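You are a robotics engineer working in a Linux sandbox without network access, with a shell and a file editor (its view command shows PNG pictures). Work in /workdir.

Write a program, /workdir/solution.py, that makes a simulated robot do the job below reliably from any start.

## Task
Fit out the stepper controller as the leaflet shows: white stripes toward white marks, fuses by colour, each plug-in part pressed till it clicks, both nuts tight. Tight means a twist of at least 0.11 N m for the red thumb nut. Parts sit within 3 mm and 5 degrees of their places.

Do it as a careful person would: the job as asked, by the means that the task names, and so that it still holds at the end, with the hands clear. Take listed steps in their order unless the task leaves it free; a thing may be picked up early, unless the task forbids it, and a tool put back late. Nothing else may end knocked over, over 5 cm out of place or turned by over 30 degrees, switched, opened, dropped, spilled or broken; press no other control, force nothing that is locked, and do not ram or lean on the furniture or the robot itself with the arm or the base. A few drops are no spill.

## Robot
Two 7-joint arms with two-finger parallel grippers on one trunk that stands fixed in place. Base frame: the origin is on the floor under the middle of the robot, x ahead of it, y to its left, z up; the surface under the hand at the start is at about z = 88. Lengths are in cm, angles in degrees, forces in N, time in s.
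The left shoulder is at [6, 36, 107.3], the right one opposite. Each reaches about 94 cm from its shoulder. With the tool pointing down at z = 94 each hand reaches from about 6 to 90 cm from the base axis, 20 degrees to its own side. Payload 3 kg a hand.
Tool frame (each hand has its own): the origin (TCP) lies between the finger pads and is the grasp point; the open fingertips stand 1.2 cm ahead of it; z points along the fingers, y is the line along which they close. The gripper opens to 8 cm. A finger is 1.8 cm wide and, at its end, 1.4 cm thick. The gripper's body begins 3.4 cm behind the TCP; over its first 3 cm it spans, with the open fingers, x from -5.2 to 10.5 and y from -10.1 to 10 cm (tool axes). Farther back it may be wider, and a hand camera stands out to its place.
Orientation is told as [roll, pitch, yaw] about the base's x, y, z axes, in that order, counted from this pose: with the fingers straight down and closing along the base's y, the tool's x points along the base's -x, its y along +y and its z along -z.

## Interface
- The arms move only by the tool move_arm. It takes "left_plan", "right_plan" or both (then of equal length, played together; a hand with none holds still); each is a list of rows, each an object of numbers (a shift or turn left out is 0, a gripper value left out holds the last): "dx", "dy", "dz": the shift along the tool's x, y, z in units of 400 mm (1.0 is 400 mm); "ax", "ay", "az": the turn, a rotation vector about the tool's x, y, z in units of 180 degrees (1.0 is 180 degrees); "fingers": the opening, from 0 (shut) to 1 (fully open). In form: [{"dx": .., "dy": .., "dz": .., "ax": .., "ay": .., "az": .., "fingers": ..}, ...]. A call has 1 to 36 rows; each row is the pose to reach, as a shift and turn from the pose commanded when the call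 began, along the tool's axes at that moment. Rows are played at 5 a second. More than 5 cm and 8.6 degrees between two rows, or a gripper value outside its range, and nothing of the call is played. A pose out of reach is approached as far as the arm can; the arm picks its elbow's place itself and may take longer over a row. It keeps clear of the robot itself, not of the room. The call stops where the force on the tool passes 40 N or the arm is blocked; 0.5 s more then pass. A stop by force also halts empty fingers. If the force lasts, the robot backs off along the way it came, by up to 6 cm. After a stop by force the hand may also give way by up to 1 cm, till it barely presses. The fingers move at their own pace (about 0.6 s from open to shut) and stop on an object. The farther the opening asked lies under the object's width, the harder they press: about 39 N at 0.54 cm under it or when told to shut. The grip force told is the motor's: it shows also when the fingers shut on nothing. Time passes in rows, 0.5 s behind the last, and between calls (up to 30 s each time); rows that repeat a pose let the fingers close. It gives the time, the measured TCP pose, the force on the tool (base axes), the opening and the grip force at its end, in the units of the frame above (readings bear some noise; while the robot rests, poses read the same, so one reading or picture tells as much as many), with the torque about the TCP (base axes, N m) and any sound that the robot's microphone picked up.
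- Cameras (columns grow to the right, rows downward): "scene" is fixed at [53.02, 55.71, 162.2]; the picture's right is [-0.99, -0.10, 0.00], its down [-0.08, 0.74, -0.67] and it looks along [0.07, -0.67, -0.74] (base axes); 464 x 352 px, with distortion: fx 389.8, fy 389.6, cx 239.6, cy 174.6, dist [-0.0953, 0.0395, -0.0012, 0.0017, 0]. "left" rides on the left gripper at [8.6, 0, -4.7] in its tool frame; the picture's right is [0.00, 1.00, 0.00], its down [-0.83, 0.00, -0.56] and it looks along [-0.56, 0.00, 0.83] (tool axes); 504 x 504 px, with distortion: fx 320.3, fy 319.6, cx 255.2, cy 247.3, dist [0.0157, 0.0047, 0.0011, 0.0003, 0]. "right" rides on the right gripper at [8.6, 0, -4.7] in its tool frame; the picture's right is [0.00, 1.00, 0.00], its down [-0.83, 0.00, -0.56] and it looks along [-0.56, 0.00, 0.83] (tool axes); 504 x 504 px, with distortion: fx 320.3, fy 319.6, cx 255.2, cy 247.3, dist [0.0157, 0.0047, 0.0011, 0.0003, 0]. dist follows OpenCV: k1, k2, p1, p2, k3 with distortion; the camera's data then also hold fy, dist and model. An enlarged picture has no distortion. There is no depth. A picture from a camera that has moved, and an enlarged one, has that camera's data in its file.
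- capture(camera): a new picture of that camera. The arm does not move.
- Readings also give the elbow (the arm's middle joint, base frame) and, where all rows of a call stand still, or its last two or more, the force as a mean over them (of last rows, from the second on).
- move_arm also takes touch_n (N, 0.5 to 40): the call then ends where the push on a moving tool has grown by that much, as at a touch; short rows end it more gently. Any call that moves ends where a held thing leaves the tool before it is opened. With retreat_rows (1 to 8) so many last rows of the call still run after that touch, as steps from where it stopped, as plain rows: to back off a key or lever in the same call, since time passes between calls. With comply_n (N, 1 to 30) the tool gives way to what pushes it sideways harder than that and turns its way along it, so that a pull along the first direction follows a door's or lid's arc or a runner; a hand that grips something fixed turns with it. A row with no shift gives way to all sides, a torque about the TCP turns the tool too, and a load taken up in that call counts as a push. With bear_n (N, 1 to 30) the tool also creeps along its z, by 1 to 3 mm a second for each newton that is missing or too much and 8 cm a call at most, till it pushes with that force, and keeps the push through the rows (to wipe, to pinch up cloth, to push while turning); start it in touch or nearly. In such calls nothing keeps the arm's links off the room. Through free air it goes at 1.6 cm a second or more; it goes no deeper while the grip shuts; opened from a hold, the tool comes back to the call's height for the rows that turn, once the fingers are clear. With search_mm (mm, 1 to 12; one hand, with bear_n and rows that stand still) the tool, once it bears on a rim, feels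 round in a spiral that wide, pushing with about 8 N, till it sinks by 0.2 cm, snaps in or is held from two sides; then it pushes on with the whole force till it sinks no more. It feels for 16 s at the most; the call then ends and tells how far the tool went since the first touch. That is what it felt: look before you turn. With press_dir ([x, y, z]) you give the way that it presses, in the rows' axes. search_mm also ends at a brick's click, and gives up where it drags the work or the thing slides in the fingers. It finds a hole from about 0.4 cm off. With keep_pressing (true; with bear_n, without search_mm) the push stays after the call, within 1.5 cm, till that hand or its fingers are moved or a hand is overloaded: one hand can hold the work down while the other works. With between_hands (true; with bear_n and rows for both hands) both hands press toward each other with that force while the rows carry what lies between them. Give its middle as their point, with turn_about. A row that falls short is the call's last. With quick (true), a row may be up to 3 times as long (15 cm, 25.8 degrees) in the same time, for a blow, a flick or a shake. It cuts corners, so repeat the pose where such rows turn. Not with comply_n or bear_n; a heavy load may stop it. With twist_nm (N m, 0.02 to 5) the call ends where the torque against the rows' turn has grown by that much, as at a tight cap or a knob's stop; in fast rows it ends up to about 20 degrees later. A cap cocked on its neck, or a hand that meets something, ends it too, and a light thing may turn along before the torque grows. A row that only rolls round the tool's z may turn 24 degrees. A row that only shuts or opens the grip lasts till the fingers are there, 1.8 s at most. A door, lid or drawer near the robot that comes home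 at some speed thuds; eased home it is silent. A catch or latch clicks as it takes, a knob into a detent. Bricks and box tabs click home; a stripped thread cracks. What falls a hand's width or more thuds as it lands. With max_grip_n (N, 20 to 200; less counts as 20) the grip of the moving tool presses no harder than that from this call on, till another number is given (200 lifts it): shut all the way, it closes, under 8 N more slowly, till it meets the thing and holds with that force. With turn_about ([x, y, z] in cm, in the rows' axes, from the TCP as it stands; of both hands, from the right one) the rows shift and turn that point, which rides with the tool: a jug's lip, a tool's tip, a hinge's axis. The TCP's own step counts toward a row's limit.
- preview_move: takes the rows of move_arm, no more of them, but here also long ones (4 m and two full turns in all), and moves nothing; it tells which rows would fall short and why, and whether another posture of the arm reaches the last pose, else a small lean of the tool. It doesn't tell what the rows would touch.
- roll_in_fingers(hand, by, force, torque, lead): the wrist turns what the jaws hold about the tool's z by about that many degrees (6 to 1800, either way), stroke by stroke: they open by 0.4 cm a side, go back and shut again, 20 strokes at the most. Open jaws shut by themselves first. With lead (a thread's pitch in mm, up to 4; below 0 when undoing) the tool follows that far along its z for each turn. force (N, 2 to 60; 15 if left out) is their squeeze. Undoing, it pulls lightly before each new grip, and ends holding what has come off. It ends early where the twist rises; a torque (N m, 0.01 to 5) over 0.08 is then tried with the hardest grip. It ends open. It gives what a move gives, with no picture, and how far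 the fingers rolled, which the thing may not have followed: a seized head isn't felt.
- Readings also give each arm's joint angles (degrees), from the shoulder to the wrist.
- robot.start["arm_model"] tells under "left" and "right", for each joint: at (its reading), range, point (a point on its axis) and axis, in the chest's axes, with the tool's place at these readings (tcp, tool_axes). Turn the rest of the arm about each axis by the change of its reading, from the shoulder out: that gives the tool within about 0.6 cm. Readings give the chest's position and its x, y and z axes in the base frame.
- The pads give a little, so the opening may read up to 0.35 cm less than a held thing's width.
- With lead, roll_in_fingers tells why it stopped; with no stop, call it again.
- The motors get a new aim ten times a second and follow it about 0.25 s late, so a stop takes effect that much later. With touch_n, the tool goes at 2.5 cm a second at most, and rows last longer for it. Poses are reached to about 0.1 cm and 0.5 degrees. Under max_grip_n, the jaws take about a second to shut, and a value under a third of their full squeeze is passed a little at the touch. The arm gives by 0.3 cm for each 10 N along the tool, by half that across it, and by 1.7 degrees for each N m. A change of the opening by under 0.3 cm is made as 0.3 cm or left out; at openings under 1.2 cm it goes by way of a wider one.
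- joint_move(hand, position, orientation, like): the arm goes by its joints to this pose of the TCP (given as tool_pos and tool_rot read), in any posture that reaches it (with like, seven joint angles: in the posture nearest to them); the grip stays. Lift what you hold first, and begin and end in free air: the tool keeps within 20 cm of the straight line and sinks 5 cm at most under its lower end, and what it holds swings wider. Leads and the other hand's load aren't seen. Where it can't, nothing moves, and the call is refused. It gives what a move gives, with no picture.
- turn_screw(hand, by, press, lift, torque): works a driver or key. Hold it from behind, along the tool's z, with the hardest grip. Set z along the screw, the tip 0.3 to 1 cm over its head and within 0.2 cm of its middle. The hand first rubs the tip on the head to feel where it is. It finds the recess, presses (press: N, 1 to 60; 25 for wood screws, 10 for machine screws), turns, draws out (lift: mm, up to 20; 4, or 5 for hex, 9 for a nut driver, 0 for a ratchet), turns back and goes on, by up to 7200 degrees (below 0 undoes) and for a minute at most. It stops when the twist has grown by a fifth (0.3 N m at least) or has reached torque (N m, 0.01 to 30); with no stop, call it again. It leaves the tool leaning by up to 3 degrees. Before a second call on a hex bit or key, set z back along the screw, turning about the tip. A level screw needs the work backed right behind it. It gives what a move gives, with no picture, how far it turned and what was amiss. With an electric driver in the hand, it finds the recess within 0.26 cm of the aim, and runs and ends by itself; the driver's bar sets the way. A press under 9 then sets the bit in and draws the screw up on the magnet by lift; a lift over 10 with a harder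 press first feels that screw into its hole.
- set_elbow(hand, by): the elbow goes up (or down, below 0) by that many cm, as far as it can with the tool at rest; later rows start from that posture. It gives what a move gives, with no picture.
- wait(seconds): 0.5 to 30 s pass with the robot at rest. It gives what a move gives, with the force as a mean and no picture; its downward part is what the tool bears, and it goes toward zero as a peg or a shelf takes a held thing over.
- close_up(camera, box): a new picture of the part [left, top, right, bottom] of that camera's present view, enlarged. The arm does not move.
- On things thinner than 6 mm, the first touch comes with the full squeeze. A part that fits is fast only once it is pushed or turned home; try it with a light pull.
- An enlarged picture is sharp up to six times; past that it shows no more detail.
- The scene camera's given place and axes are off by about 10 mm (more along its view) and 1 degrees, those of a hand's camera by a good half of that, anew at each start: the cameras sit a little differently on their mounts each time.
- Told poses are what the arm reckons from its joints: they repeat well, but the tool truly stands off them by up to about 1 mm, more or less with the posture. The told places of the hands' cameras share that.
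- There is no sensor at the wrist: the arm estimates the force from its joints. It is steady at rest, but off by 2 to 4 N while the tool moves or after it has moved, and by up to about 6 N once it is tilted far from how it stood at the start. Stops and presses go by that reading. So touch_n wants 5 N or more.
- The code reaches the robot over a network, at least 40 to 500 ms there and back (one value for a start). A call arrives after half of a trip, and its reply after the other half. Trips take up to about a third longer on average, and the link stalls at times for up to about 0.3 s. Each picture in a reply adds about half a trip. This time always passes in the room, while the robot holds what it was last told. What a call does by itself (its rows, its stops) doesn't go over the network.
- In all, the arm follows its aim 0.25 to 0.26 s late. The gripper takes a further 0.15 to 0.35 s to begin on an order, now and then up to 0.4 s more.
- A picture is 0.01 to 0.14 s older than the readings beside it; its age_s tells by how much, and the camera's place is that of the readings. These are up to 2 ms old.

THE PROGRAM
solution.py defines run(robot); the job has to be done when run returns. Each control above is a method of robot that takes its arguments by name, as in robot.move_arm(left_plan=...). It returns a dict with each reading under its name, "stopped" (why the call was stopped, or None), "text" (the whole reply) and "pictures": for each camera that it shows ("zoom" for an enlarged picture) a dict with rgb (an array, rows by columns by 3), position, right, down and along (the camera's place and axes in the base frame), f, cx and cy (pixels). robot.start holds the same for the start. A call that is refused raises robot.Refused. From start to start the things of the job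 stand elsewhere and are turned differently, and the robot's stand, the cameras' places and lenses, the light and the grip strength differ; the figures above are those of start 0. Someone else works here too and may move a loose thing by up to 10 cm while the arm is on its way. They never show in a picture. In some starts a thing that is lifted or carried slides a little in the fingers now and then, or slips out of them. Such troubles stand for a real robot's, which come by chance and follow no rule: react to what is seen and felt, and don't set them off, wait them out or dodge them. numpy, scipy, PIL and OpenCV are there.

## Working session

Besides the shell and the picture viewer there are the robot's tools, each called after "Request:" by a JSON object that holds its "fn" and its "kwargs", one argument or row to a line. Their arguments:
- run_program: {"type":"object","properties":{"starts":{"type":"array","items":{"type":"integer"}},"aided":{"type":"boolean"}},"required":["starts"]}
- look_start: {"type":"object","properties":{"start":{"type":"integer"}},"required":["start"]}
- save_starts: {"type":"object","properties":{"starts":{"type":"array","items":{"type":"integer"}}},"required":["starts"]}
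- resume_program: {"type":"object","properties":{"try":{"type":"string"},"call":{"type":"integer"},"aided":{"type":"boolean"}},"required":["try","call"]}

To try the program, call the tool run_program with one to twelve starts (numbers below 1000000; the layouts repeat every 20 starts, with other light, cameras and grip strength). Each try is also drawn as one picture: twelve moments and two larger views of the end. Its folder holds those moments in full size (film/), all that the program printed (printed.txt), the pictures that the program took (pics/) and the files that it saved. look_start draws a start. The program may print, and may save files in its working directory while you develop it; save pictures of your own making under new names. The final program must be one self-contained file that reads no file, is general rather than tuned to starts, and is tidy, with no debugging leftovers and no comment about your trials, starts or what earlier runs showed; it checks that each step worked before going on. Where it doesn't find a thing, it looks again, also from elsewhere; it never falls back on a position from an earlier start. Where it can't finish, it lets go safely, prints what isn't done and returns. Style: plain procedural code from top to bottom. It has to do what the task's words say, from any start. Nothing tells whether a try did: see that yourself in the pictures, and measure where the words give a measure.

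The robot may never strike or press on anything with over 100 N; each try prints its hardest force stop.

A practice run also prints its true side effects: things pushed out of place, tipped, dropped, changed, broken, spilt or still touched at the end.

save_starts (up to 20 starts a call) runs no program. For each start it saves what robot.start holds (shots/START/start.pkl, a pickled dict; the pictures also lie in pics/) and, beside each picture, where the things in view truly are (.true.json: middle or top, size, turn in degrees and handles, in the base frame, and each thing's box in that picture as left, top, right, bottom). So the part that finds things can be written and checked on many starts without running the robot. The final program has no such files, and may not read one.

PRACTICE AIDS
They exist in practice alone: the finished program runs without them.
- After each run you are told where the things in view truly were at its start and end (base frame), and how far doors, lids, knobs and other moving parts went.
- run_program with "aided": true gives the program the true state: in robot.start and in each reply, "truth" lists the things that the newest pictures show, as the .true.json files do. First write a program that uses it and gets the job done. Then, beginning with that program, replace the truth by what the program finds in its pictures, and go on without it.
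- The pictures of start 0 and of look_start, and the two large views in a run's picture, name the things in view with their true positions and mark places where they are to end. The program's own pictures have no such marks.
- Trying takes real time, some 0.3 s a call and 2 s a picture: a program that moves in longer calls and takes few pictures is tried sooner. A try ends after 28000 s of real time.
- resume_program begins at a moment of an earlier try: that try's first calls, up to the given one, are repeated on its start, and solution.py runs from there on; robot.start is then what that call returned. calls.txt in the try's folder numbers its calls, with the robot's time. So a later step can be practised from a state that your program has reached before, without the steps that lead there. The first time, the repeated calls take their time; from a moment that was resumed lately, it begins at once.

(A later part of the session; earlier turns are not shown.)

```bash
cd /workdir; cat src/d_board.py src/e_search.py src/f_planning.py
```

```text
# ---------------------------------------------------------------- the board and the cameras

def on_level(view, pixels, height):
    """Where these pixels' rays meet a level plane."""
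    rays = np.c_[(pixels - view["centre"]) / view["f"], np.ones(len(pixels))] @ view["camera"][:3, :3].T
    eye = view["camera"][:3, 3]
    return eye + rays * ((height - eye[2]) / np.minimum(rays[:, 2], -0.05))[:, None]


def board_guesses(view, height):
    """Rough poses of the blue patches that are about as large as the circuit board."""
    blue = (cv2.blur(colour_map(view, "board"), (3, 3)) > 0.3).astype(np.uint8)
    guesses = []
    for rim in cv2.findContours(blue, cv2.RETR_EXTERNAL, cv2.CHAIN_APPROX_SIMPLE)[0]:
        points = on_level(view, rim[:, 0].astype(float), height)[:, :2].astype(np.float32)
        middle, (length, width), angle = cv2.minAreaRect(points)
        if length < width:
            length, width, angle = width, length, angle + 90
        if 13 < length < 25 and 8 < width < 16:
            guesses += [flat(*middle, height + rise, angle + turn + flip)
                        for rise in (-1.4, 0, 1.4) for turn in (-4, -2, 0, 2, 4) for flip in (0, 180)]
    return guesses


def match_board(view, guesses, step, spread):
    """The best pose for the board near these guesses, as (merit, pose)."""
    poses = [refine(view, BOARD, pose, spread) for _, pose in slide([view], BOARD, guesses, 3.0, step)[:3]]
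    return best_first((merit(view, BOARD, pose), pose) for pose in poses)[0]


def find_board():
    """Looks over the bench from one place after another till the board is found."""
    park("left")
    for x, y, z in ((48, -2, 120), (44, -16, 122), (44, 10, 122), (56, -8, 120), (36, -2, 122)):
        move("right", [drawn_in("right", flat(x, y, z) @ DOWN)])
        view = look("right", carry(aim("right") @ MOUNT, [0, -2, 36]), 24)
        guesses = board_guesses(view, 94.0)
        if guesses:
            score, pose = match_board(view, guesses, 0.2, [0.2, 0.2, 0.4, 0.5, 0.5, 1])
            if score > 0.12:
                return flat(*pose[:3, 3], yaw_of(pose))
    raise Failed("the controller's board was not found")


def calibrate(hand):
    """Finds how this hand's camera sits on its mount, and the board's pose, from several views of the board."""
    park(other(hand))
    side, board = SIDE[hand], tray_of(hand)
    middle = carry(board, [-1, 0.5, 0])
    sights, whites = [], []
    for heading, lean, distance in ((0, (0, 0), 21), (0, (0, -22), 25), (45, (0, 0), 21), (-45, (0, 0), 21),
                                    (-90, (0, -18), 24), (-90, (0, 0), 21)):
        travel(hand, drawn_in(hand, camera_pose(yaw_of(board) + 90 + side * heading, lean, middle, distance)))
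        view = look(hand, middle, 9)
        guesses = [raised(board, rise) @ flat(yaw=turn) for rise in (-1.5, -0.75, 0, 0.75, 1.5) for turn in (-1.5, 0, 1.5)]
        score, pose = match_board(view, guesses, 0.15, [0.15, 0.15, 0.3, 0.6, 0.6, 0.7])
        if score > 0.3:
            points = outline(view, BOARD, pose, 0.8)[0]
            sights.append((view, points, project(view, carry(pose, points))))
            whites.append(sample(view["rgb"], project(view, carry(pose, paintwork(view, BOARD, pose)["white"]))[None])[0])
    if len(sights) < 4:
        raise Failed(f"the {hand} camera could not be checked against the board")

    def misses(vector):
        pose = board @ flat(*vector[6:])
        return np.concatenate([(project({**view, "camera": view["told"] @ nudge(vector[:6])}, carry(pose, points))
                                - pixels).ravel() for view, points, pixels in sights])

    answer = least_squares(misses, np.zeros(10), loss="soft_l1").x
    white = np.median(np.vstack(whites), 0)
    state[hand]["gains"] = white.mean() / white
    state[hand]["mount"] = nudge(answer[:6])
    state[hand]["tray"] = board @ flat(*answer[6:])


# ---------------------------------------------------------------- finding the loose parts

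@lru_cache(None)
def solids_after(count):
    """The parts that are on the board after so many steps, in its frame."""
    return [solid._replace(x=solid.x + x, y=solid.y + y, bottom=solid.bottom + z, top=solid.top + z)
            for kind, (x, y, z) in STEPS[:count] for solid in SHAPES[kind]]


def controller():
    return HOUSING + SOCKETS + STUDS + solids_after(state["done"])


def level_at(points):
    """The height of the board, the tray or the table under these points of the tray's frame."""
    levels = np.full(np.shape(points)[:-1], TABLE_Z)
    for frame, (solid,) in ((np.eye(4), TRAY), (state["drift"], HOUSING)):
        inside = abs(carry(inv(frame), points)[..., :2] - [solid.x, solid.y]) < [solid.width / 2, solid.depth / 2]
        levels = np.where(inside.all(-1), solid.top, levels)
    return levels


def place_of(kind, pose):
    """The point of the board, tray or table under a part's centre."""
    centre = carry(pose, centre_of(kind))
    return np.r_[centre[:2], level_at(centre)]


def nearest_rest(kind, pose):
    """The way of resting that comes nearest to a pose, as (slope to it, rest, the pose's like that is nearest)."""
    return min(((norm(rest[2, :3] - like[2, :3]), rest, like) for rest in rests(kind) for like in likes(kind, pose)),
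               key=lambda item: item[0])


def laid(kind, pose):
    """A pose, put flat on the board, the tray or the table if it nearly rests there."""
    slope, rest, like = nearest_rest(kind, pose)
    resting = flat(*place_of(kind, pose), yaw_of(like @ inv(rest))) @ flat(*-carry(rest, centre_of(kind))[:2]) @ rest
    return resting if slope < 0.14 and abs(resting[2, 3] - like[2, 3]) < 0.25 else pose


def loose_things(parts):
    return [(pose, SHAPES[kind]) for kind, pose in parts]


def obstacles():
    """All that is known to be there, as (pose, solids) in the tray's frame."""
    return [(np.eye(4), TRAY + TABLE), (state["drift"], controller())] + loose_things(state["loose"])


def could_rest(kind, pose):
    """Whether a part at this pose has something under it and is not inside anything."""
    points, core = carry(pose, SKINS[kind]), carry(pose, (centre_of(kind) + SKINS[kind]) / 2)
    firm = [(place, [solid for solid in solids if solid not in STUDS]) for place, solids in obstacles()]
    ground = [(np.eye(4), TRAY + TABLE), (state["drift"], HOUSING)]
    return is_clear(core, firm, 0) and is_clear(points, ground, -0.3) and not is_clear(points, obstacles(), 1.0)


def showing(kind, pose):
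    """A loose part's shape, less what its stand hides."""
    in_holder = "fuse" in kind and tilt_of(pose) < 20
    return SHAPES[kind][:1] if in_holder else SHAPES[kind]


def span_of(kind):
    """Half the width of a picture that shows a part with some room around it."""
    return 10 if kind == "bridge" else 3


def turned(kind, rest, step=15):
    """A pose at all the turns about the vertical that look different."""
    whole = 360 if 20 < tilt_of(rest) < 160 else PARTS[kind].period
    return [flat(yaw=turn) @ rest for turn in range(0, whole or 1, 3 if kind == "bridge" else step)]


def attitudes(kind):
    """Poses of a part any way up, with its centre at the origin."""
    return [pose for tilt in range(0, 1 if kind == "bridge" else 181, 30)
            for turn in range(0, PARTS[kind].period if tilt % 180 and PARTS[kind].period else 1, 30)
            for pose in turned(kind, nudge([0, 0, 0, 0, tilt, 0]) @ flat(yaw=turn) @ flat(*-centre_of(kind)), 20)]


def different(kind, rough, count):
    """The poses of the best few (score, pose) that differ from each other in their attitude."""
    kept = []
    for _, pose in best_first(rough):
        if len(kept) < count and all(abs(tilt_of(pose) - tilt_of(known)) > 10
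                                     or turn_between(nearest_like(kind, pose, known), known) > 40 for known in kept):
            kept.append(pose)
    return kept


def likeliest(views, hand, kind, poses):
    """The pose that the pictures bear out best, as (evidence, pose in the tray's frame); in doubt an upright one."""
    back = inv(tray_of(hand))
    found = [(evidence(views, showing(kind, pose), pose) * could_rest(kind, back @ pose), back @ pose) for pose in poses]
    return max(found, key=lambda item: item[0] * (1 if tilt_of(item[1]) < 20 else 0.85))


def match(view, hand, kind, place):
    """The best pose for a part that rests flat near this place, as (evidence, pose in the tray's frame)."""
    anchor, poses = tray_of(hand) @ flat(*place), []
    rough = [item for rest in rests(kind)
             for item in slide([view], showing(kind, rest), [anchor @ pose for pose in turned(kind, rest)], 0.9, 0.1)]
    view = screened(view, (board_of(hand), controller()))
    for pose in different(kind, rough, 5):
        turn = 1.5 if kind == "bridge" else 4 if PARTS[kind].period else 0
        spread = [0.08, 0.08, 0.003, 0, 0, turn] if tilt_of(pose) < 20 else [0.08, 0.08, 0.02, 1.5, 1.5, 4]
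        poses.append(refine(view, showing(kind, pose), pose, spread))
    return likeliest([view], hand, kind, poses)


def match_freely(views, hand, kind, place):
    """As match, from several pictures, for a part that may also lean or lie on something."""
    heights, poses = (1.5, 4.8) if kind in ON_STUDS and place[2] == 0 else (1.5,), []
    guesses = [tray_of(hand) @ flat(*place) @ raised(pose, height) for pose in attitudes(kind) for height in heights]
    rough = slide(views, SHAPES[kind], guesses, 1.25, 0.25, np.arange(-1.2, 1.6, 0.3))
    views = [screened(view, (board_of(hand), controller())) for view in views]
    for pose in different(kind, rough, 10):
        for share in (1, 0.6, 0.3):
            spread = share * np.repeat([0.15, 3 if kind == "bridge" else 9], 3)
            pose = climb(views, showing(kind, pose), pose, spread, flat(*carry(pose, centre_of(kind))))
        poses.append(pose)
    return likeliest(views, hand, kind, poses)


def missing(kind):
    """Whether a part of this kind is still to be fitted whose place is not known."""
    return sum(name == kind for name, _ in STEPS[state["done"]:]) > sum(name == kind for name, _ in state["loose"])


def is_known(point, room):
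    """Whether a known part, loose or fitted, has its centre this near to a point."""
    parts = state["loose"] + [(kind, state["drift"] @ flat(*seat)) for kind, seat in STEPS[:state["done"]]]
    return any(norm(carry(pose, centre_of(kind))[:2] - point[:2]) < room for kind, pose in parts)


def sightings(view, hand, kind, middle, anyhow):
    """What may be parts of this kind around the middle of a picture, as (evidence, pose), likeliest first.

    They are taken to stand on the tray, or with anyhow to lie any way up on the board, the tray or the table.
    """
    step = 0.3 if kind == "bridge" else 0.15
    changes = shifts(35 * step, step)
    places = changes[:, :3] + [*middle, 0]
    levels, found = level_at(places), []
    for level in set(levels) & ({0, TRAY_Z, TABLE_Z} if anyhow else {TRAY_Z}):
        anchor, best = tray_of(hand) @ flat(*middle, level), np.zeros(len(places))
        for rest in rests(kind)[:None if anyhow else 1]:
            for pose in turned(kind, rest):
                edges, colours = scores(view, showing(kind, pose), anchor @ pose, anchor, changes, 0.8 * step)
                best = np.maximum(best, edges * (0.3 + 0.7 * colours) * (levels == level))
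        peaks = (best == maximum_filter(best.reshape(round(len(best) ** 0.5), -1), 17).ravel()) & (best > 0.25)
        found += [(best[k], np.r_[places[k, :2], level]) for k in np.flatnonzero(peaks)]
    new = [place for _, place in best_first(found) if not is_known(place, 1.2) and not is_empty(place)]
    return best_first(match(view, hand, kind, place) for place in new[:4])


def is_empty(place):
    return any(norm(place - empty) < 1.0 for empty in state["empty"])


def hover(place, heading):
    """Takes the nearer hand's camera over a place, as far as that is over the tray, and tells which hand it is."""
    hand = "left" if carry(tray_of("left"), [*place[:2], 0])[1] > 0 else "right"
    tray = tray_of(hand)
    park(other(hand))
    middle = carry(tray, [*np.clip(place[:2], -np.array([24, 4]), [24, 4]), TRAY_Z + 1])
    travel(hand, drawn_in(hand, camera_pose(yaw_of(tray) + 90 - heading * SIDE[hand], (0, 8), middle, 25)), 8)
    return hand


def look_at(hand, place, half):
    return look(hand, carry(tray_of(hand), [*place[:2], level_at(np.r_[place[:2], 0]) + 1]), half)


def survey():
    """Notes the parts that stand on the tray."""
    for station in STATIONS:
        hand = hover(station, 0)
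        small = [kind for kind in PARTS if kind != "bridge"]
        for tile, kinds, half in [(station, ["bridge"], 14)] + [(tile, small, 7) for tile in station + NEAR_TILES]:
            view = look_at(hand, tile, half) if any(map(missing, kinds)) else None
            for kind in filter(missing, kinds):
                for score, pose in sightings(view, hand, kind, tile, False):
                    if score > 0.33 and tilt_of(pose) < 20 and missing(kind) and could_rest(kind, pose):
                        state["loose"].append((kind, pose))


def inspect(kind, place):
    """Looks at a place from three sides and notes the part that lies there. Tells whether there is one."""
    views = []
    for heading in (0, 70, -45):
        hand = hover(place, heading)
        views.append(look_at(hand, place, span_of(kind) + 2 * (kind in ON_STUDS)))
    score, pose = match_freely(views, hand, kind, place)
    if score < 0.37:
        state["empty"].append(place)
        return False
    state["loose"].append((kind, laid(kind, pose)))
    return True


def search(kind, last):
    """Looks for a part where it was last, then over the tray and the table around it, from several sides."""
    if kind in ON_STUDS and level_at(np.r_[last, 0]) == 0 and inspect(kind, np.r_[last, 0]):
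        return
    stations = sorted(STATIONS, key=lambda station: norm(station - last))
    stops = [(last, 0, np.zeros((1, 2)))]
    stops += [(station, heading, tiles) for heading, tiles in ((0, NEAR_TILES), (70, WIDE_TILES), (-40, WIDE_TILES))
              for station in stations]
    for station, heading, tiles in stops:
        hand, found = hover(station, heading), []
        for tile in sorted(station + tiles, key=lambda tile: norm(tile - last)):
            if all(score < 0.55 for score, _ in found):
                found += sightings(look_at(hand, tile, span_of(kind) + 4), hand, kind, tile, True)
        for score, pose in best_first(found)[:3]:
            if score > 0.25 and not is_empty(place_of(kind, pose)) and inspect(kind, place_of(kind, pose)):
                return
    raise Failed(f"no {kind} was found")


# ---------------------------------------------------------------- choosing a hand and a hold

# tool: the tool's pose in the part's frame. grade: what the hold is good for. spare: how much wider the jaws open.
Hold = namedtuple("Hold", "cost tool width grade spare", defaults=[1.2])
Grasp = namedtuple("Grasp", "cost hand hold start")
Plan = namedtuple("Plan", "hand hold start end seats")
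SHIFTING, TURNING, SEATING = range(3)


def hand_solids(width):
    """The hand with its jaws this far apart, in the tool's frame: its body, the camera's bracket and the fingers."""
    body = [Solid(0, 0, 4.8, 20.4, -9, -3.4), Solid(-3.85, 0, 2.9, 3.6, -9, -4.2), Solid(6.5, 0, 8.2, 4.6, -8, -3.4)]
    return body + [Solid(0, side * (width + thick) / 2, 1.9, thick, top, tip) for side in (-1, 1)
                   for thick, top, tip in ((1.5, -0.6, TIP), (2.0, -1.4, -0.6), (2.55, -3.4, -1.4))]


@lru_cache(None)
def hand_points(width):
    return skin(hand_solids(width))


def top_holds(kind, turn):
    """The ways to hold a standing part by its top, with the jaws at this turn from its y."""
    part = PARTS[kind]
    x, y, z = part.hold
    found = []
    for lean in (0,) if kind == "nut" else (0, -5, 5, -10, 10):
        for shift in (0, -0.35, 0.35) if part.period else (0,):
            tips = flat(x, y, z + 0.9 * np.sin(np.radians(abs(lean))), turn) @ DOWN @ nudge([shift, 0, 0, 0, lean, 0])
            found.append(Hold(abs(lean) / 8 + 2 * abs(shift), tips @ flat(z=-TIP), part.widths[turn // 90 % 2],
                              SEATING if turn % 180 == 0 or kind == "bridge" else TURNING))
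    return found


def side_holds(kind, turn, pose):
    """The ways to hold from above a part that has fallen over, with the jaws at this turn from its y."""
    jaws = (pose @ flat(yaw=turn))[:3, 1]
    if abs(jaws[2]) > 0.2:
        return []
    points = carry(pose, SKINS[kind])
    down = jaws[2] * jaws - [0, 0, 1]
    frame = np.eye(4)
    frame[:3, :3] = np.stack([np.cross(jaws, down / norm(down)), jaws, down / norm(down)], 1)
    found = []
    for lean in (0, -9, -17, 15):
        for shift in (0, -0.4, 0.4, 0.8):
            tool = frame @ nudge([shift, 0, 0, 0, lean, 0])
            tool[:3, 3] += carry(pose, [0, 0, PARTS[kind].hold[2] + 0.75])
            tips = points[:, 2].min() + 0.14 + 0.95 * abs(tool[2, 0]) + 2.8 * abs(jaws[2])
            tool = tool @ flat(z=(tips - tool[2, 3]) / tool[2, 2] - TIP)
            found.append(Hold(1 + abs(lean) / 15 + abs(shift), inv(pose) @ tool, np.ptp(points @ jaws), TURNING))
    return found


def rough_holds(kind, pose):
    """The ways to hold a part from above at any heading; it may turn as the jaws close."""
    points, centre = carry(pose, SKINS[kind]), carry(pose, centre_of(kind))
    heights = np.arange(points[:, 2].min() + 0.15, max(centre[2] + 0.35, points[:, 2].max() - 0.55), 0.25)
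    found = []
    for tips, heading, shift, lean in product(heights, range(0, 360, 15), (0, -0.5, 0.5, -0.9, 0.9), (0, -12, 12, -24, 24, 31)):
        tool = flat(*centre[:2], tips + 0.95 * np.sin(np.radians(abs(lean))), heading) @ DOWN
        tool = tool @ nudge([shift, 0, 0, 0, lean, 0]) @ flat(z=-TIP)
        x, y, z = carry(inv(tool), points).T
        if ((abs(x) < 0.7) & (z < TIP - 0.15)).any():
            across = y[(abs(x) < 1.2) & (z < TIP + 0.3)]
            tool = inv(pose) @ tool @ flat(y=(across.max() + across.min()) / 2)
            cost = 3 + np.ptp(across) + 2 * abs(shift) + abs(lean) / 10 + 3 * max(0, tips - centre[2] + 0.3)
            found += [Hold(cost + 1.2 - spare, tool, np.ptp(across), SHIFTING, spare) for spare in (1.2, 0.5)]
    return [hold for hold in found if hold.width < 5]


def strain(hand, hold, pose):
    """What it costs this hand to hold a part that is at this pose in the tray's frame; infinite if it cannot."""
    tool = raised(tray_of(hand) @ pose @ hold.tool, 4.5 if pose[2, 3] < 0 else 5.3 - pose[2, 3])
    if not reachable(hand, tool):
        return np.inf
    if lean_of(tool) > STEEP:
        return lean_of(tool) / 30 + abs(abs(tool[1, 3] - SHOULDERS[hand][1]) - 30) / 10
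    return lean_of(tool) / 60 + max(0, stretch(hand, tool) - 68.5) / 2 + stretch(hand, tool) / 50


def has_room(hold, pose, seats=False):
    """Whether the hand is clear of everything when it holds a part at this pose, and when it opens there."""
    tool, width, room = pose @ hold.tool, round(hold.width + (0 if seats else hold.spare + 0.15), 1), -0.05 if seats else 0.1
    holders = [(stand, HOLDER) for kind, stand in state["stands"] if "fuse" in kind]
    return (is_clear(carry(state["drift"], STUD_POINTS), [(tool, hand_solids(width))], room)
            and is_clear(carry(tool, hand_points(width)), obstacles() + holders, room))


def has_failed(tool):
    """Whether the jaws have just failed to grip at about this pose."""
    return any(apart(tool, failed) < 0.6 and abs(tool[:3, 1] @ failed[:3, 1]) > 0.93 for failed in state["missed"])


def grasps(kind, start, grade):
    """The ways to take a part from this pose with a hold of at least this grade, the better holds first."""
    options = [(hold, start) for hold in rough_holds(kind, start)] if grade == SHIFTING else []
    for pose in likes(kind, start):
        for turn in range(0, 360, 90 if PARTS[kind].period else 180):
            options += [(hold, pose) for hold in (top_holds(kind, turn) if tilt_of(pose) < 20 else side_holds(kind, turn, pose))]
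    for hold, pose in sorted(options, key=lambda option: option[0].cost):
        found = [Grasp(hold.cost + strain(hand, hold, pose), hand, hold, pose) for hand in SIDE if hold.grade >= grade]
        if any(grasp.cost < np.inf for grasp in found) and not has_failed(pose @ hold.tool) and has_room(hold, pose):
            yield from (grasp for grasp in found if grasp.cost < np.inf)


def carries(options, ends, seats=False):
    """The ways to bring a part from one of these grasps to one of these poses, cheapest first."""
    found = []
    for cost, hand, hold, start in options:
        for end in ends:
            swing = abs(wrapped(yaw_of(end @ hold.tool) - yaw_of(start @ hold.tool))) / 400
            found.append((cost + strain(hand, hold, end) + swing, Plan(hand, hold, start, end, seats)))
    for cost, plan in sorted(found, key=lambda item: item[0]):
        if cost < np.inf and has_room(plan.hold, plan.end, seats):
            yield plan


def free_places(kind, poses, room):
    """Those of the poses in which a part has this much room around it."""
    taken = [(state["drift"], controller())] + loose_things(state["loose"] + state["stands"])
    return [pose for pose in poses if is_clear(carry(raised(pose, 0.15), SKINS[kind]), taken, room)]


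def stands_for(kind):
    """The empty holders or supports that take a part of this kind."""
    return [pose for name, pose in state["stands"]
            if PARTS[name].stand == PARTS[kind].stand and not is_known(pose[:2, 3], 1.0)]


def on_tray(kind, rest, start):
    """Poses on bare tray for a part that rests this way, the nearest to the start first."""
    if PARTS[kind].stand and tilt_of(rest) < 20:
        return stands_for(kind)
    places = [flat(side * x, y, TRAY_Z) for side in (-1, 1) for x in (15, 18.5, 22, 25.5) for y in (-2.5, 1.5, 5.5, 9.5)]
    poses = [place @ flat(yaw=turn) @ rest for place in sorted(places, key=lambda place: apart(place, start))
             for turn in range(0, 360 if PARTS[kind].period or 20 < tilt_of(rest) < 160 else 1, 90)]
    return free_places(kind, poses, 1.2)


def on_ledge(kind, rest):
    """Poses on the bare strips at the board's front, where a level hand can put a part down and a hand take it again."""
    poses = [state["drift"] @ flat(x, y, 0, turn) @ rest
             for y in (-2.3, -5.25, -5.45) for x in (-4.4, -1.4) for turn in range(0, 360, 90)]
    return [pose for pose in free_places(kind, poses, 0.1) if any(grasps(kind, pose, TURNING))]


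def next_poses(kind, rest, seat):
    """Where a part that rests this way goes next: to its seat if it stands, else a quarter turn nearer to standing."""
    if tilt_of(rest) < 20:
        return [pose for pose in likes(kind, seat) if tilt_of(pose) < 20 and abs(wrapped(yaw_of(pose), 180)) < 10]
    if tilt_of(rest) > 140:
        return [pose for side in rests(kind) if 80 < tilt_of(side) < 120 for pose in on_ledge(kind, side)]
    if PARTS[kind].stand and abs(rest[2, 1]) > 0.7:
        return [pose for stand in stands_for(kind) for pose in likes(kind, stand)]
    return on_ledge(kind, flat())


def choose(kind, start, seat):
    """A carry that brings a part on, or else takes it to a place on the tray from where there is one."""
    slope, rest, _ = nearest_rest(kind, start)
    ends, grade = next_poses(kind, rest, seat), SEATING if tilt_of(rest) < 20 else TURNING
    if slope < 0.14:
        for plan in carries(grasps(kind, start, grade), ends, grade == SEATING):
            return plan
    options = list(islice(grasps(kind, start, SHIFTING), 300))
    if slope > 0.3:
        rest = flat(*-carry(start, centre_of(kind))[:2], -carry(start, SKINS[kind])[:, 2].min()) @ start
    for place in on_tray(kind, rest, start):
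        plan = next(carries(options, likes(kind, place)), None)
        if plan and (slope > 0.3 or any(carries(grasps(kind, place, grade), ends, grade == SEATING))):
            return plan
    raise Failed(f"no hand can bring the {kind} to its place")
```

```bash
cd /workdir; cat src/g_handling.py src/z_job.py; cat tmp/hooks.py; cat tmp/x_drop.py
```

```text
# ---------------------------------------------------------------- taking and carrying

def holding(hand):
    return state[hand]["held"] is not None and opening(hand) > 0.2


def second_look(hand, kind, pose):
    """The pose of a standing part as seen from close by, if it is still where it was."""
    middle = carry(tray_of(hand) @ pose, np.add(centre_of(kind), [PARTS[kind].hold[0] / 2, 0, 0]))
    score, seen = match(look(hand, middle, span_of(kind)), hand, kind, place_of(kind, pose))
    seen = nearest_like(kind, seen, pose)
    if score < 0.2 or apart(seen, pose) > 0.6 or turn_between(seen, pose) > 16:
        raise Failed(f"the {kind} is not where it was seen")
    return seen


def take(kind, plan):
    """Grips a part."""
    hand, hold, pose = plan.hand, plan.hold, plan.start
    park(other(hand))
    travel(hand, raised(tray_of(hand) @ pose @ hold.tool, 4.5), hold.width + hold.spare)
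    if tilt_of(pose) < 8 and abs(pose[2, 3] - place_of(kind, pose)[2] - PARTS[kind].stand) < 0.2:
        pose = second_look(hand, kind, pose)
    state["missed"].append(pose @ hold.tool)
    tool = tray_of(hand) @ pose @ hold.tool
    if move(hand, [raised(tool, 2.5)]):
        move(hand, [raised(tool, 0 if tilt_of(pose) < 20 else -0.1)], touch_n=8)
    if height_over(hand, tool) > 0.35:
        raise Failed(f"the fingers met something on their way down to the {kind}")
    least = hold.width - 0.32 if hold.grade == SEATING else min(hold.width / 2.5, 0.3)
    if not least < grip(hand, 0) < hold.width + 0.3:
        let_go(hand, hold.width + hold.spare - opening(hand))
        raise Failed(f"the {kind} was not between the fingers as it should be")
    state[hand]["held"], state["missed"] = inv(aim(hand)) @ tray_of(hand) @ pose, []


def lift_over(points, things):
    """How far the points have to be raised to pass over the things that they are near."""
    lift = TRAY_Z + 3.4 - points[:, 2].min()
    for pose, solids in things:
        local = carry(inv(pose), points)
        needs = np.array([solid.top + 0.7 for solid in solids])[:, None] - local[:, 2]
        local, needs = local[needs.max(0) > lift], needs[:, needs.max(0) > lift]
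        lift = needs[outside(local, solids)[0] < 1.0].max(initial=lift)
    return lift


def arch(hand, kind, stops):
    """Poses that lead the held part by these stops, no higher than the things on its way make needful."""
    points = np.vstack([hand_points(opening(hand)), carry(state[hand]["held"], SKINS[kind])])
    things = [(state["drift"], controller())] + [item for item in loose_things(state["loose"]) if tilt_of(item[0]) < 20]
    tray, route = tray_of(hand), [aim(hand)]
    for stop in stops:
        route += between(hand, route[-1], stop, 1.6)
    route = [drawn_in(hand, raised(step, tray[2, 3] + 4 - step[2, 3])) for step in route]
    heights = maximum_filter([step[2, 3] + lift_over(carry(inv(tray) @ step, points), things) for step in route], 3)
    heights[[0, -1]] = np.maximum(heights[[0, -1]], [aim(hand)[2, 3], stops[-1][2, 3]])
    count = np.arange(len(route))
    heights = (heights - 1.8 * abs(count - count[:, None])).max(1)
    return [raised(step, height - step[2, 3]) for step, height in zip(route, heights)]


def bring(hand, kind, pose):
    """Carries the held part to a pose by the lowest way: straight, or along a lane that passes the studs."""
    goal, tray = pose @ inv(state[hand]["held"]), tray_of(hand)
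    if max(lean_of(aim(hand)), lean_of(goal)) > STEEP:
        return travel(hand, goal, pace=2.5)
    local = inv(tray) @ goal
    ends = np.clip([(inv(tray) @ aim(hand))[0, 3], local[0, 3]], -12.5, 12.5)
    ways = [[]] + [[tray @ flat(x - local[0, 3], y - local[1, 3]) @ local for x in ends] for y in LANES]
    route = min((arch(hand, kind, [*way, goal]) for way in ways),
                key=lambda route: sum((step[2, 3] - tray[2, 3] - TRAY_Z) ** 4 for step in route))
    if not move(hand, [*route, goal], pace=2.5):
        raise Failed(f"the {hand} hand did not get the {kind} to where it was sent")


def see_held(view, hand, kind):
    """Finds how the part sits between the fingers now: as it was taken, or slid up or down."""
    view, solids, tool = screened(view), SHAPES[kind], view["tool"]
    expected = tool @ state[hand]["held"]
    level = flat(*tool[:3, 3], yaw_of(tool))
    firm = climb([view], solids, expected, np.array([0, 0.07, 0, 0, 0, 0]), level)
    firm = fit(view, solids, firm, [0.025, 0.1, 0.015, 0.1, 0.1, 0.4], level, expected)
    slid = climb([view], solids, firm, np.array([0, 0.02, 0.25, 0, 0, 0]), level)
    slid = fit(view, solids, slid, [0.025, 0.1, 0.3, 0.1, 0.1, 0.4], level, expected)
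    has_slid = merit(view, solids, slid) > 1.2 * merit(view, solids, firm) + 0.05
    state[hand]["held"] = inv(tool) @ (slid if has_slid else firm)


def see_board(view, hand, kind, seat):
    """Finds the board's pose near a seat: it is not fixed to the tray."""
    board, parts = board_of(hand), solids_after(state["done"])
    solids = BOARD + [solid for solid in parts if solid.colour in ("green", "white", "orange", *FUSES)]
    held = (view["tool"] @ state[hand]["held"], SHAPES[kind])
    view = screened(view, held, (board, parts))
    pose = slide([view], solids, [board], 0.8, 0.08)[0][1]
    pose = climb([view], solids, pose, np.array([0.05, 0.05, 0.03, 0.1, 0.1, 0.8]), board @ seat)
    view = screened(view, held, (pose, parts))
    pose = fit(view, solids, pose, [0.3, 0.3, 0.05, 0.1, 0.1, 1], board @ seat, board)
    if merit(view, solids, pose) < 0.1:
        return board
    state["drift"] = flat(*(inv(tray_of(hand)) @ pose)[:2, 3], 0, yaw_of(pose) - yaw_of(tray_of(hand)))
    return pose


def line_up(hand, kind, seat):
    """Brings the held part over its seat, looks at both, and gives the tool's pose for the seated part."""
    height = 5.2 if kind in ON_STUDS else 3.0
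    bring(hand, kind, raised(board_of(hand) @ seat, height - seat[2, 3]))
    view = look(hand, carry(board_of(hand) @ seat, [0, 0, height - 1.2 - seat[2, 3]]), 9 if kind == "bridge" else 5.5)
    see_held(view, hand, kind)
    return see_board(view, hand, kind, seat) @ seat @ inv(state[hand]["held"])


def bear(hand, force, shifts, slant=0.0, **options):
    """Pushes down with this force for a row at each shift (x, y).

    A slant toward the shoulder makes up for the way the arm gives.
    """
    toward = SHOULDERS[hand][:2] - aim(hand)[:2, 3]
    way = np.r_[slant * toward / norm(toward), -1]
    move(hand, [flat(*shift) @ aim(hand) for shift in shifts], bear_n=force,
         press_dir=(aim(hand)[:3, :3].T @ way / norm(way)).tolist(), **options)
    if not holding(hand):
        raise Failed("the part left the fingers")


def height_over(hand, goal):
    return measured(hand)[2, 3] - goal[2, 3]


def back_off(hand):
    """Lifts the tool in one long row, since after a push its commanded pose lies below the true one."""
    move(hand, [raised(aim(hand), 3.5)])
    state[hand]["aim"] = measured(hand)


def let_go(hand, extra=0.6):
    state[hand]["held"] = None
    grip(hand, opening(hand) + extra)
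    back_off(hand)


def settle(hand, goal, least):
    """Lowers the held part till it rests, and feels for its hole if it rests this high or more over the goal."""
    move(hand, [raised(goal, least / 2)], touch_n=7)
    bear(hand, 5, STILL * int(np.clip(6 + 6 * height_over(hand, goal), 8, 36)))
    if height_over(hand, goal) > least:
        bear(hand, 10, STILL * 3, search_mm=3)
    return height_over(hand, goal) < least


def set_down(hand, kind, place):
    """Puts the held part down at a pose in the tray's frame."""
    pose = tray_of(hand) @ place
    bring(hand, kind, raised(pose, 1.5))
    see_held(look(hand, carry(raised(pose, 1.5), centre_of(kind)), span_of(kind)), hand, kind)
    goal = pose @ inv(state[hand]["held"])
    move(hand, [raised(goal, 1.2)])
    settle(hand, goal, 0.35)
    let_go(hand, 0.8)
    inspect(kind, place_of(kind, place))


# ---------------------------------------------------------------- fitting

def lower(hand, goal, height):
    """Brings the held part straight down to this height over its seat, or till it touches."""
    if not move(hand, [raised(goal, min(height + 1.0, height_over(hand, goal)))], pace=2.5):
        raise Failed("the part did not get to its place")
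    move(hand, [raised(goal, height)], touch_n=7)


def press_home(hand, kind, goal):
    """Leads a plug into its socket and presses it. Tells whether it clicked."""
    lower(hand, goal, PARTS[kind].entry + 0.2)
    for force, slant in ((6, 0), (18, 0.13), (30, 0.13)):
        bear(hand, force, STILL * 7, slant)
        if heard("snap") or height_over(hand, goal) > PARTS[kind].entry + 0.5:
            return heard("snap")
    if height_over(hand, goal) > 0.3:
        bear(hand, 30, STILL * 3, search_mm=2.5)
        if not heard("snap"):
            bear(hand, 30, STILL * 7, 0.13)
    if not heard("snap") and height_over(hand, goal) < 0.6:
        move(hand, [raised(aim(hand), -0.9)], pace=0.1)
    return heard("snap")


def thread_on(hand, kind, goal):
    """Lowers a part over the studs. Tells whether it came to rest on its seat, or a nut on its thread."""
    lower(hand, goal, PARTS[kind].entry + 0.3)
    if not settle(hand, goal, NUT_TRAVEL + 0.35 if kind == "nut" else 0.3):
        return False
    if kind == "bridge":
        bear(hand, 6, [(0.1 * np.cos(angle), 0.1 * np.sin(angle)) for angle in np.arange(0, 13, 0.6)] + STILL * 3)
    return True


def tighten(hand, goal):
    """Turns the nut that rests on a stud down its thread. Tells whether it came tight at the thread's end."""
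    nut = goal @ state[hand]["held"]
    level = flat(*nut[:3, 3], yaw_of(goal)) @ flat(z=PARTS["nut"].hold[2] + TIP) @ DOWN
    rise, rolled = height_over(hand, goal), 0
    let_go(hand, 0.8)
    move(hand, [raised(level, rise + 1.5), raised(level, rise)], pace=1.0)
    for _ in range(7):
        reply = call("roll_in_fingers", hand=hand, by=1800, force=15, torque=NUT_TWIST, lead=10 * NUT_PITCH)
        state[hand]["aim"] = measured(hand)
        rolled += reply["fingers rolled"]
        if "twist" in reply["text"] and rolled / 360 * NUT_PITCH > NUT_TRAVEL:
            return True
    return False


def install(hand, kind, seat):
    """Puts the held part in its seat, with a new look before each try, and lets go of it there."""
    for _ in range(2):
        goal = line_up(hand, kind, seat)
        if (thread_on if kind in ON_STUDS else press_home)(hand, kind, goal):
            tight = kind != "nut" or tighten(hand, goal)
            let_go(hand)
            return tight
        back_off(hand)
    raise Failed(f"the {kind} did not go home")


def pick(kind, seat, last):
    """Takes a part of this kind off the list of the loose ones and gives its pose, after a search if need be."""
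    if missing(kind):
        search(kind, last)
    choices = [k for k, (name, _) in enumerate(state["loose"]) if name == kind]
    nearest = min(choices, key=lambda k: apart(state["loose"][k][1], seat) - 10 * state["loose"][k][1][2, 3])
    return state["loose"].pop(nearest)[1]


def fit_part(kind, seat):
    """Fetches one part and fits it. A part that is lost on the way is looked for, and stood up if need be."""
    last, troubles, state["empty"], state["missed"] = seat[:2, 3], [], [], []
    for _ in range(14):
        plan = choose(kind, pick(kind, seat, last), state["drift"] @ seat)
        try:
            take(kind, plan)
            if plan.seats:
                return install(plan.hand, kind, inv(state["drift"]) @ plan.end)
            last = plan.end[:2, 3]
            set_down(plan.hand, kind, plan.end)
        except Failed as trouble:
            print("Trying again:", trouble)
            troubles.append(str(trouble))
            if holding(plan.hand):
                set_down(plan.hand, kind, plan.start)
            state[plan.hand]["held"] = None
            last = (inv(tray_of(plan.hand)) @ aim(plan.hand) @ inv(plan.hold.tool))[:2, 3]
            if troubles.count(str(trouble)) > 3:
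                break
    raise Failed(f"the {kind} could not be fitted")


# ---------------------------------------------------------------- the job

def begin(robot):
    state.clear()
    state.update(robot=robot, reply=robot.start, drift=np.eye(4), done=0, loose=[], stands=[], empty=[], missed=[])
    for hand in SIDE:
        state[hand] = {"aim": reading(hand), "offset": np.eye(4), "lens": told_mount(hand), "mount": np.eye(4),
                       "gains": np.ones(3), "held": None}


def prepare():
    state["right"]["tray"] = find_board()
    calibrate("right")
    state["left"]["tray"] = tray_of("right")
    calibrate("left")
    survey()
    state["stands"] = [(kind, pose) for kind, pose in state["loose"] if PARTS[kind].stand and tilt_of(pose) < 20]


def work():
    for kind, seat in STEPS[state["done"]:]:
        if not fit_part(kind, flat(*seat)):
            raise Failed("the nut did not come tight")
        state["done"] += 1


def run(robot):
    begin(robot)
    try:
        prepare()
        work()
    except Failed as trouble:
        print("Stopped:", trouble)
        print("Not done:", ", ".join(kind for kind, _ in STEPS[state["done"]:]))
    for hand in SIDE:
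        if holding(hand):
            move(hand, [raised(aim(hand), -15)], touch_n=7)
            let_go(hand)
        park(hand)


import pickle as _pk, time as _tm, os as _os
np.set_printoptions(precision=2,suppress=True,linewidth=200)
import builtins as _b
def print(*a,**k):
    with open('log.txt','a') as f: _b.print(*a,**k,file=f)
_T0=_tm.time(); _N=[0]; _C=[0]
def _wrap(name,post=None,pre=None):
    f=globals()[name]
    def g(*a,**k):
        if pre: pre(*a,**k)
        r=f(*a,**k)
        if post: post(r,*a,**k)
        return r
    globals()[name]=g
def _st(): return {k:x for k,x in state.items() if k not in('robot','reply')}
_CAP=7000
class _Over(BaseException): pass
_run=run
def run(robot):
    try: _run(robot)
    except _Over: print('Not done: TIME CAP')
def _look_post(v,hand,*a,**k):
    if _tm.time()-_T0>_CAP: raise _Over()
    _N[0]+=1; _C[0]+=1; v['id']=_N[0]
    cv2.imwrite(f'v{_N[0]:03d}.png',v['rgb'][:,:,::-1].clip(0,255).astype(np.uint8))
    _pk.dump(dict(view={k:v[k] for k in('told','camera','f','centre','size','tool')},hand=hand,width=opening(hand),state=_st()),open(f'v{_N[0]:03d}.pkl','wb'))
    print(f'[v{_N[0]:03d}]',end=' ')
_wrap('look',_look_post)
_G=[]
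def _lu(r,*a): _G[:]=[r]
_wrap('line_up',_lu)
def _call_post(r,control,**k):
    _C[0]+=1
    h=k.get('hand') or ('left' if 'left_plan' in k else 'right')
    extra=[l[:150] for l in r['text'].split('\n') if not l.startswith(('left','right','chest','clock','stops so far','stopped in'))]
    if control!='move_arm' or (_os.path.exists('/workdir/tmp/VERBOSE') and _C[0]<75 and _G) or extra or r['stopped'] or state.get('verbose') or 'bear_n' in k:
        p=carry(inv(tray_of(h)),measured(h)[:3,3]) if 'tray' in state[h] else r[h+'_tool_pos']
        print('   ',f'c{_C[0]}',control[:4],h[0],' '.join(f'{a}={b}' for a,b in k.items() if 'plan' not in a and a not in('hand','press_dir')),p,(f'h={height_over(h,_G[0]):.2f}' if _G else ''),'F',r[h+'_contact_force'],'Tz',r[h+'_ft_torque'][2],'w',r[h+'_gripper_width'],'|',str(r['stopped'] or '').split(';')[0][:130],*extra)
_wrap('call',_call_post)
def _u(p): u=unfold(p); return f'({u[0]:.2f},{u[1]:.2f},{u[2]:.2f}|{u[3]:.1f},{u[4]:.1f},{u[5]:.1f})'+(f't{tilt_of(p):.0f}' if tilt_of(p)>15 else '')
_wrap('match',lambda r,v,h,kind,seed:print(f'm {kind} {r[0]:.2f}',_u(r[1])) if r[0]>.15 else None)
_wrap('calibrate',lambda r,h:print('  CAL',h,_u(state[h]['mount']),_u(tray_of(h)),f't={_tm.time()-_T0:.0f}'))
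_wrap('choose',lambda r,kind,*a:print('  plan',r.hand,'hold',_u(r.hold.tool@DOWN),'g',r.hold.grade,f'w{r.hold.width:.2f}','from',_u(r.start),f'L{lean_of(r.start@r.hold.tool):.0f}','to',_u(r.end),f'L{lean_of(r.end@r.hold.tool):.0f}'))
_H={}
def _held_post(r,v,h,kind):
    t=v['tool']; lv=flat(*t[:3,3],yaw_of(t)); e=t@_H['h']; p=t@state[h]['held']; d=unfold(inv(lv)@p@inv(e)@lv)
    print('held',f'{merit(screened(v),SHAPES[kind],p):.2f}',_u(nudge(d)),'SLID' if abs(d[2])>.06 or abs(d[4])>1 else '',end=' ')
_wrap('see_held',_held_post,lambda v,h,kind:_H.update(h=state[h]['held']))
def _board_post(r,v,h,kind,seat):
    m=merit(screened(v,(v['tool']@state[h]['held'],SHAPES[kind]),(r,solids_after(state["done"]))),BOARD,r)
    print(f'board {m:.2f}',_u(inv(tray_of(h))@r),'j3',state['reply'][h+'_joint angles'][2])
_wrap('see_board',_board_post)
def _mf_post(r,vs,h,kind,place):
    c=carry(r[1],centre_of(kind))
    print(f'INSPECT {kind} {r[0]:.2f} at',place,'c',c,_u(r[1]),f't={_tm.time()-_T0:.0f}')
_wrap('match_freely',_mf_post)
def _fp(kind,seat):
    print(f'== {kind} {seat[:2,3]} call {_C[0]} t={_tm.time()-_T0:.0f}'); _pk.dump(_st(),open(f'c{_C[0]}.pkl','wb'))
_wrap('fit_part',None,_fp)

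_mv=move
def move(hand,*a,**k):
    r=_mv(hand,*a,**k)
    if not r and not state['reply']['stopped'] and 'bear_n' not in k:
        print('SHORT',hand,unfold(inv(a[0][-1])@measured(hand)),state['reply'][hand+'_joint angles'])
    if 'left the tool' in str(state['reply']['stopped']):
        print('SLIP'); look(hand,carry(aim(hand)@MOUNT,[0,0,20]),30); robot_=state['robot']; robot_.capture(camera='scene'); _C[0]+=1
    return r

if _os.path.exists('/workdir/tmp/NOROLL'):
    def tighten(hand,goal): return True

import traceback as _tb
_R=[None]; _DROP=[None]
_bring=bring
def bring(hand,kind,pose):
    if _DROP[0] is None: return _bring(hand,kind,pose)
    share,_DROP[0]=_DROP[0],None
    global move
    real=move
    def fake(h,way,**k):
        poses=[aim(h)]
        for w in way: poses+=between(h,poses[-1],w,2.5)
        n=max(2,int(share*len(poses)))
        real(h,poses[1:n],pace=2.6)
        real(h,poses[n:n+1] or poses[-1:],opening(h)+0.9,pace=2.6)
        real(h,[aim(h)],0)
        p=carry(inv(tray_of(h)),aim(h)[:3,3])
        print('DROP',kind,f'{share:.2f}',p,[l for l in state['reply']['text'].split('\n') if 'heard' in l])
        return False
    move=fake
    try: _bring(hand,kind,pose)
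    finally: move=real
def work():
    _R[0]=np.random.default_rng(int(np.asarray(state['robot'].start['pictures']['scene']['rgb']).sum())+_SEED)
    chosen=_R[0].choice(20,_NDROP,replace=False)
    for n,(kind,seat) in enumerate(STEPS):
        if n<state['done']: continue
        _DROP[0]=_R[0].uniform(0.15,0.95) if n in chosen else None
        try:
            if not fit_part(kind,flat(*seat)): print('Not done: nut loose')
        except Failed as e:
            print('Not done:',e)
            for h in SIDE:
                if holding(h): move(h,[raised(aim(h),-15)],touch_n=7); let_go(h)
        except Exception: print(_tb.format_exc())
        state['done']+=1
_SEED,_NDROP=1,4
```

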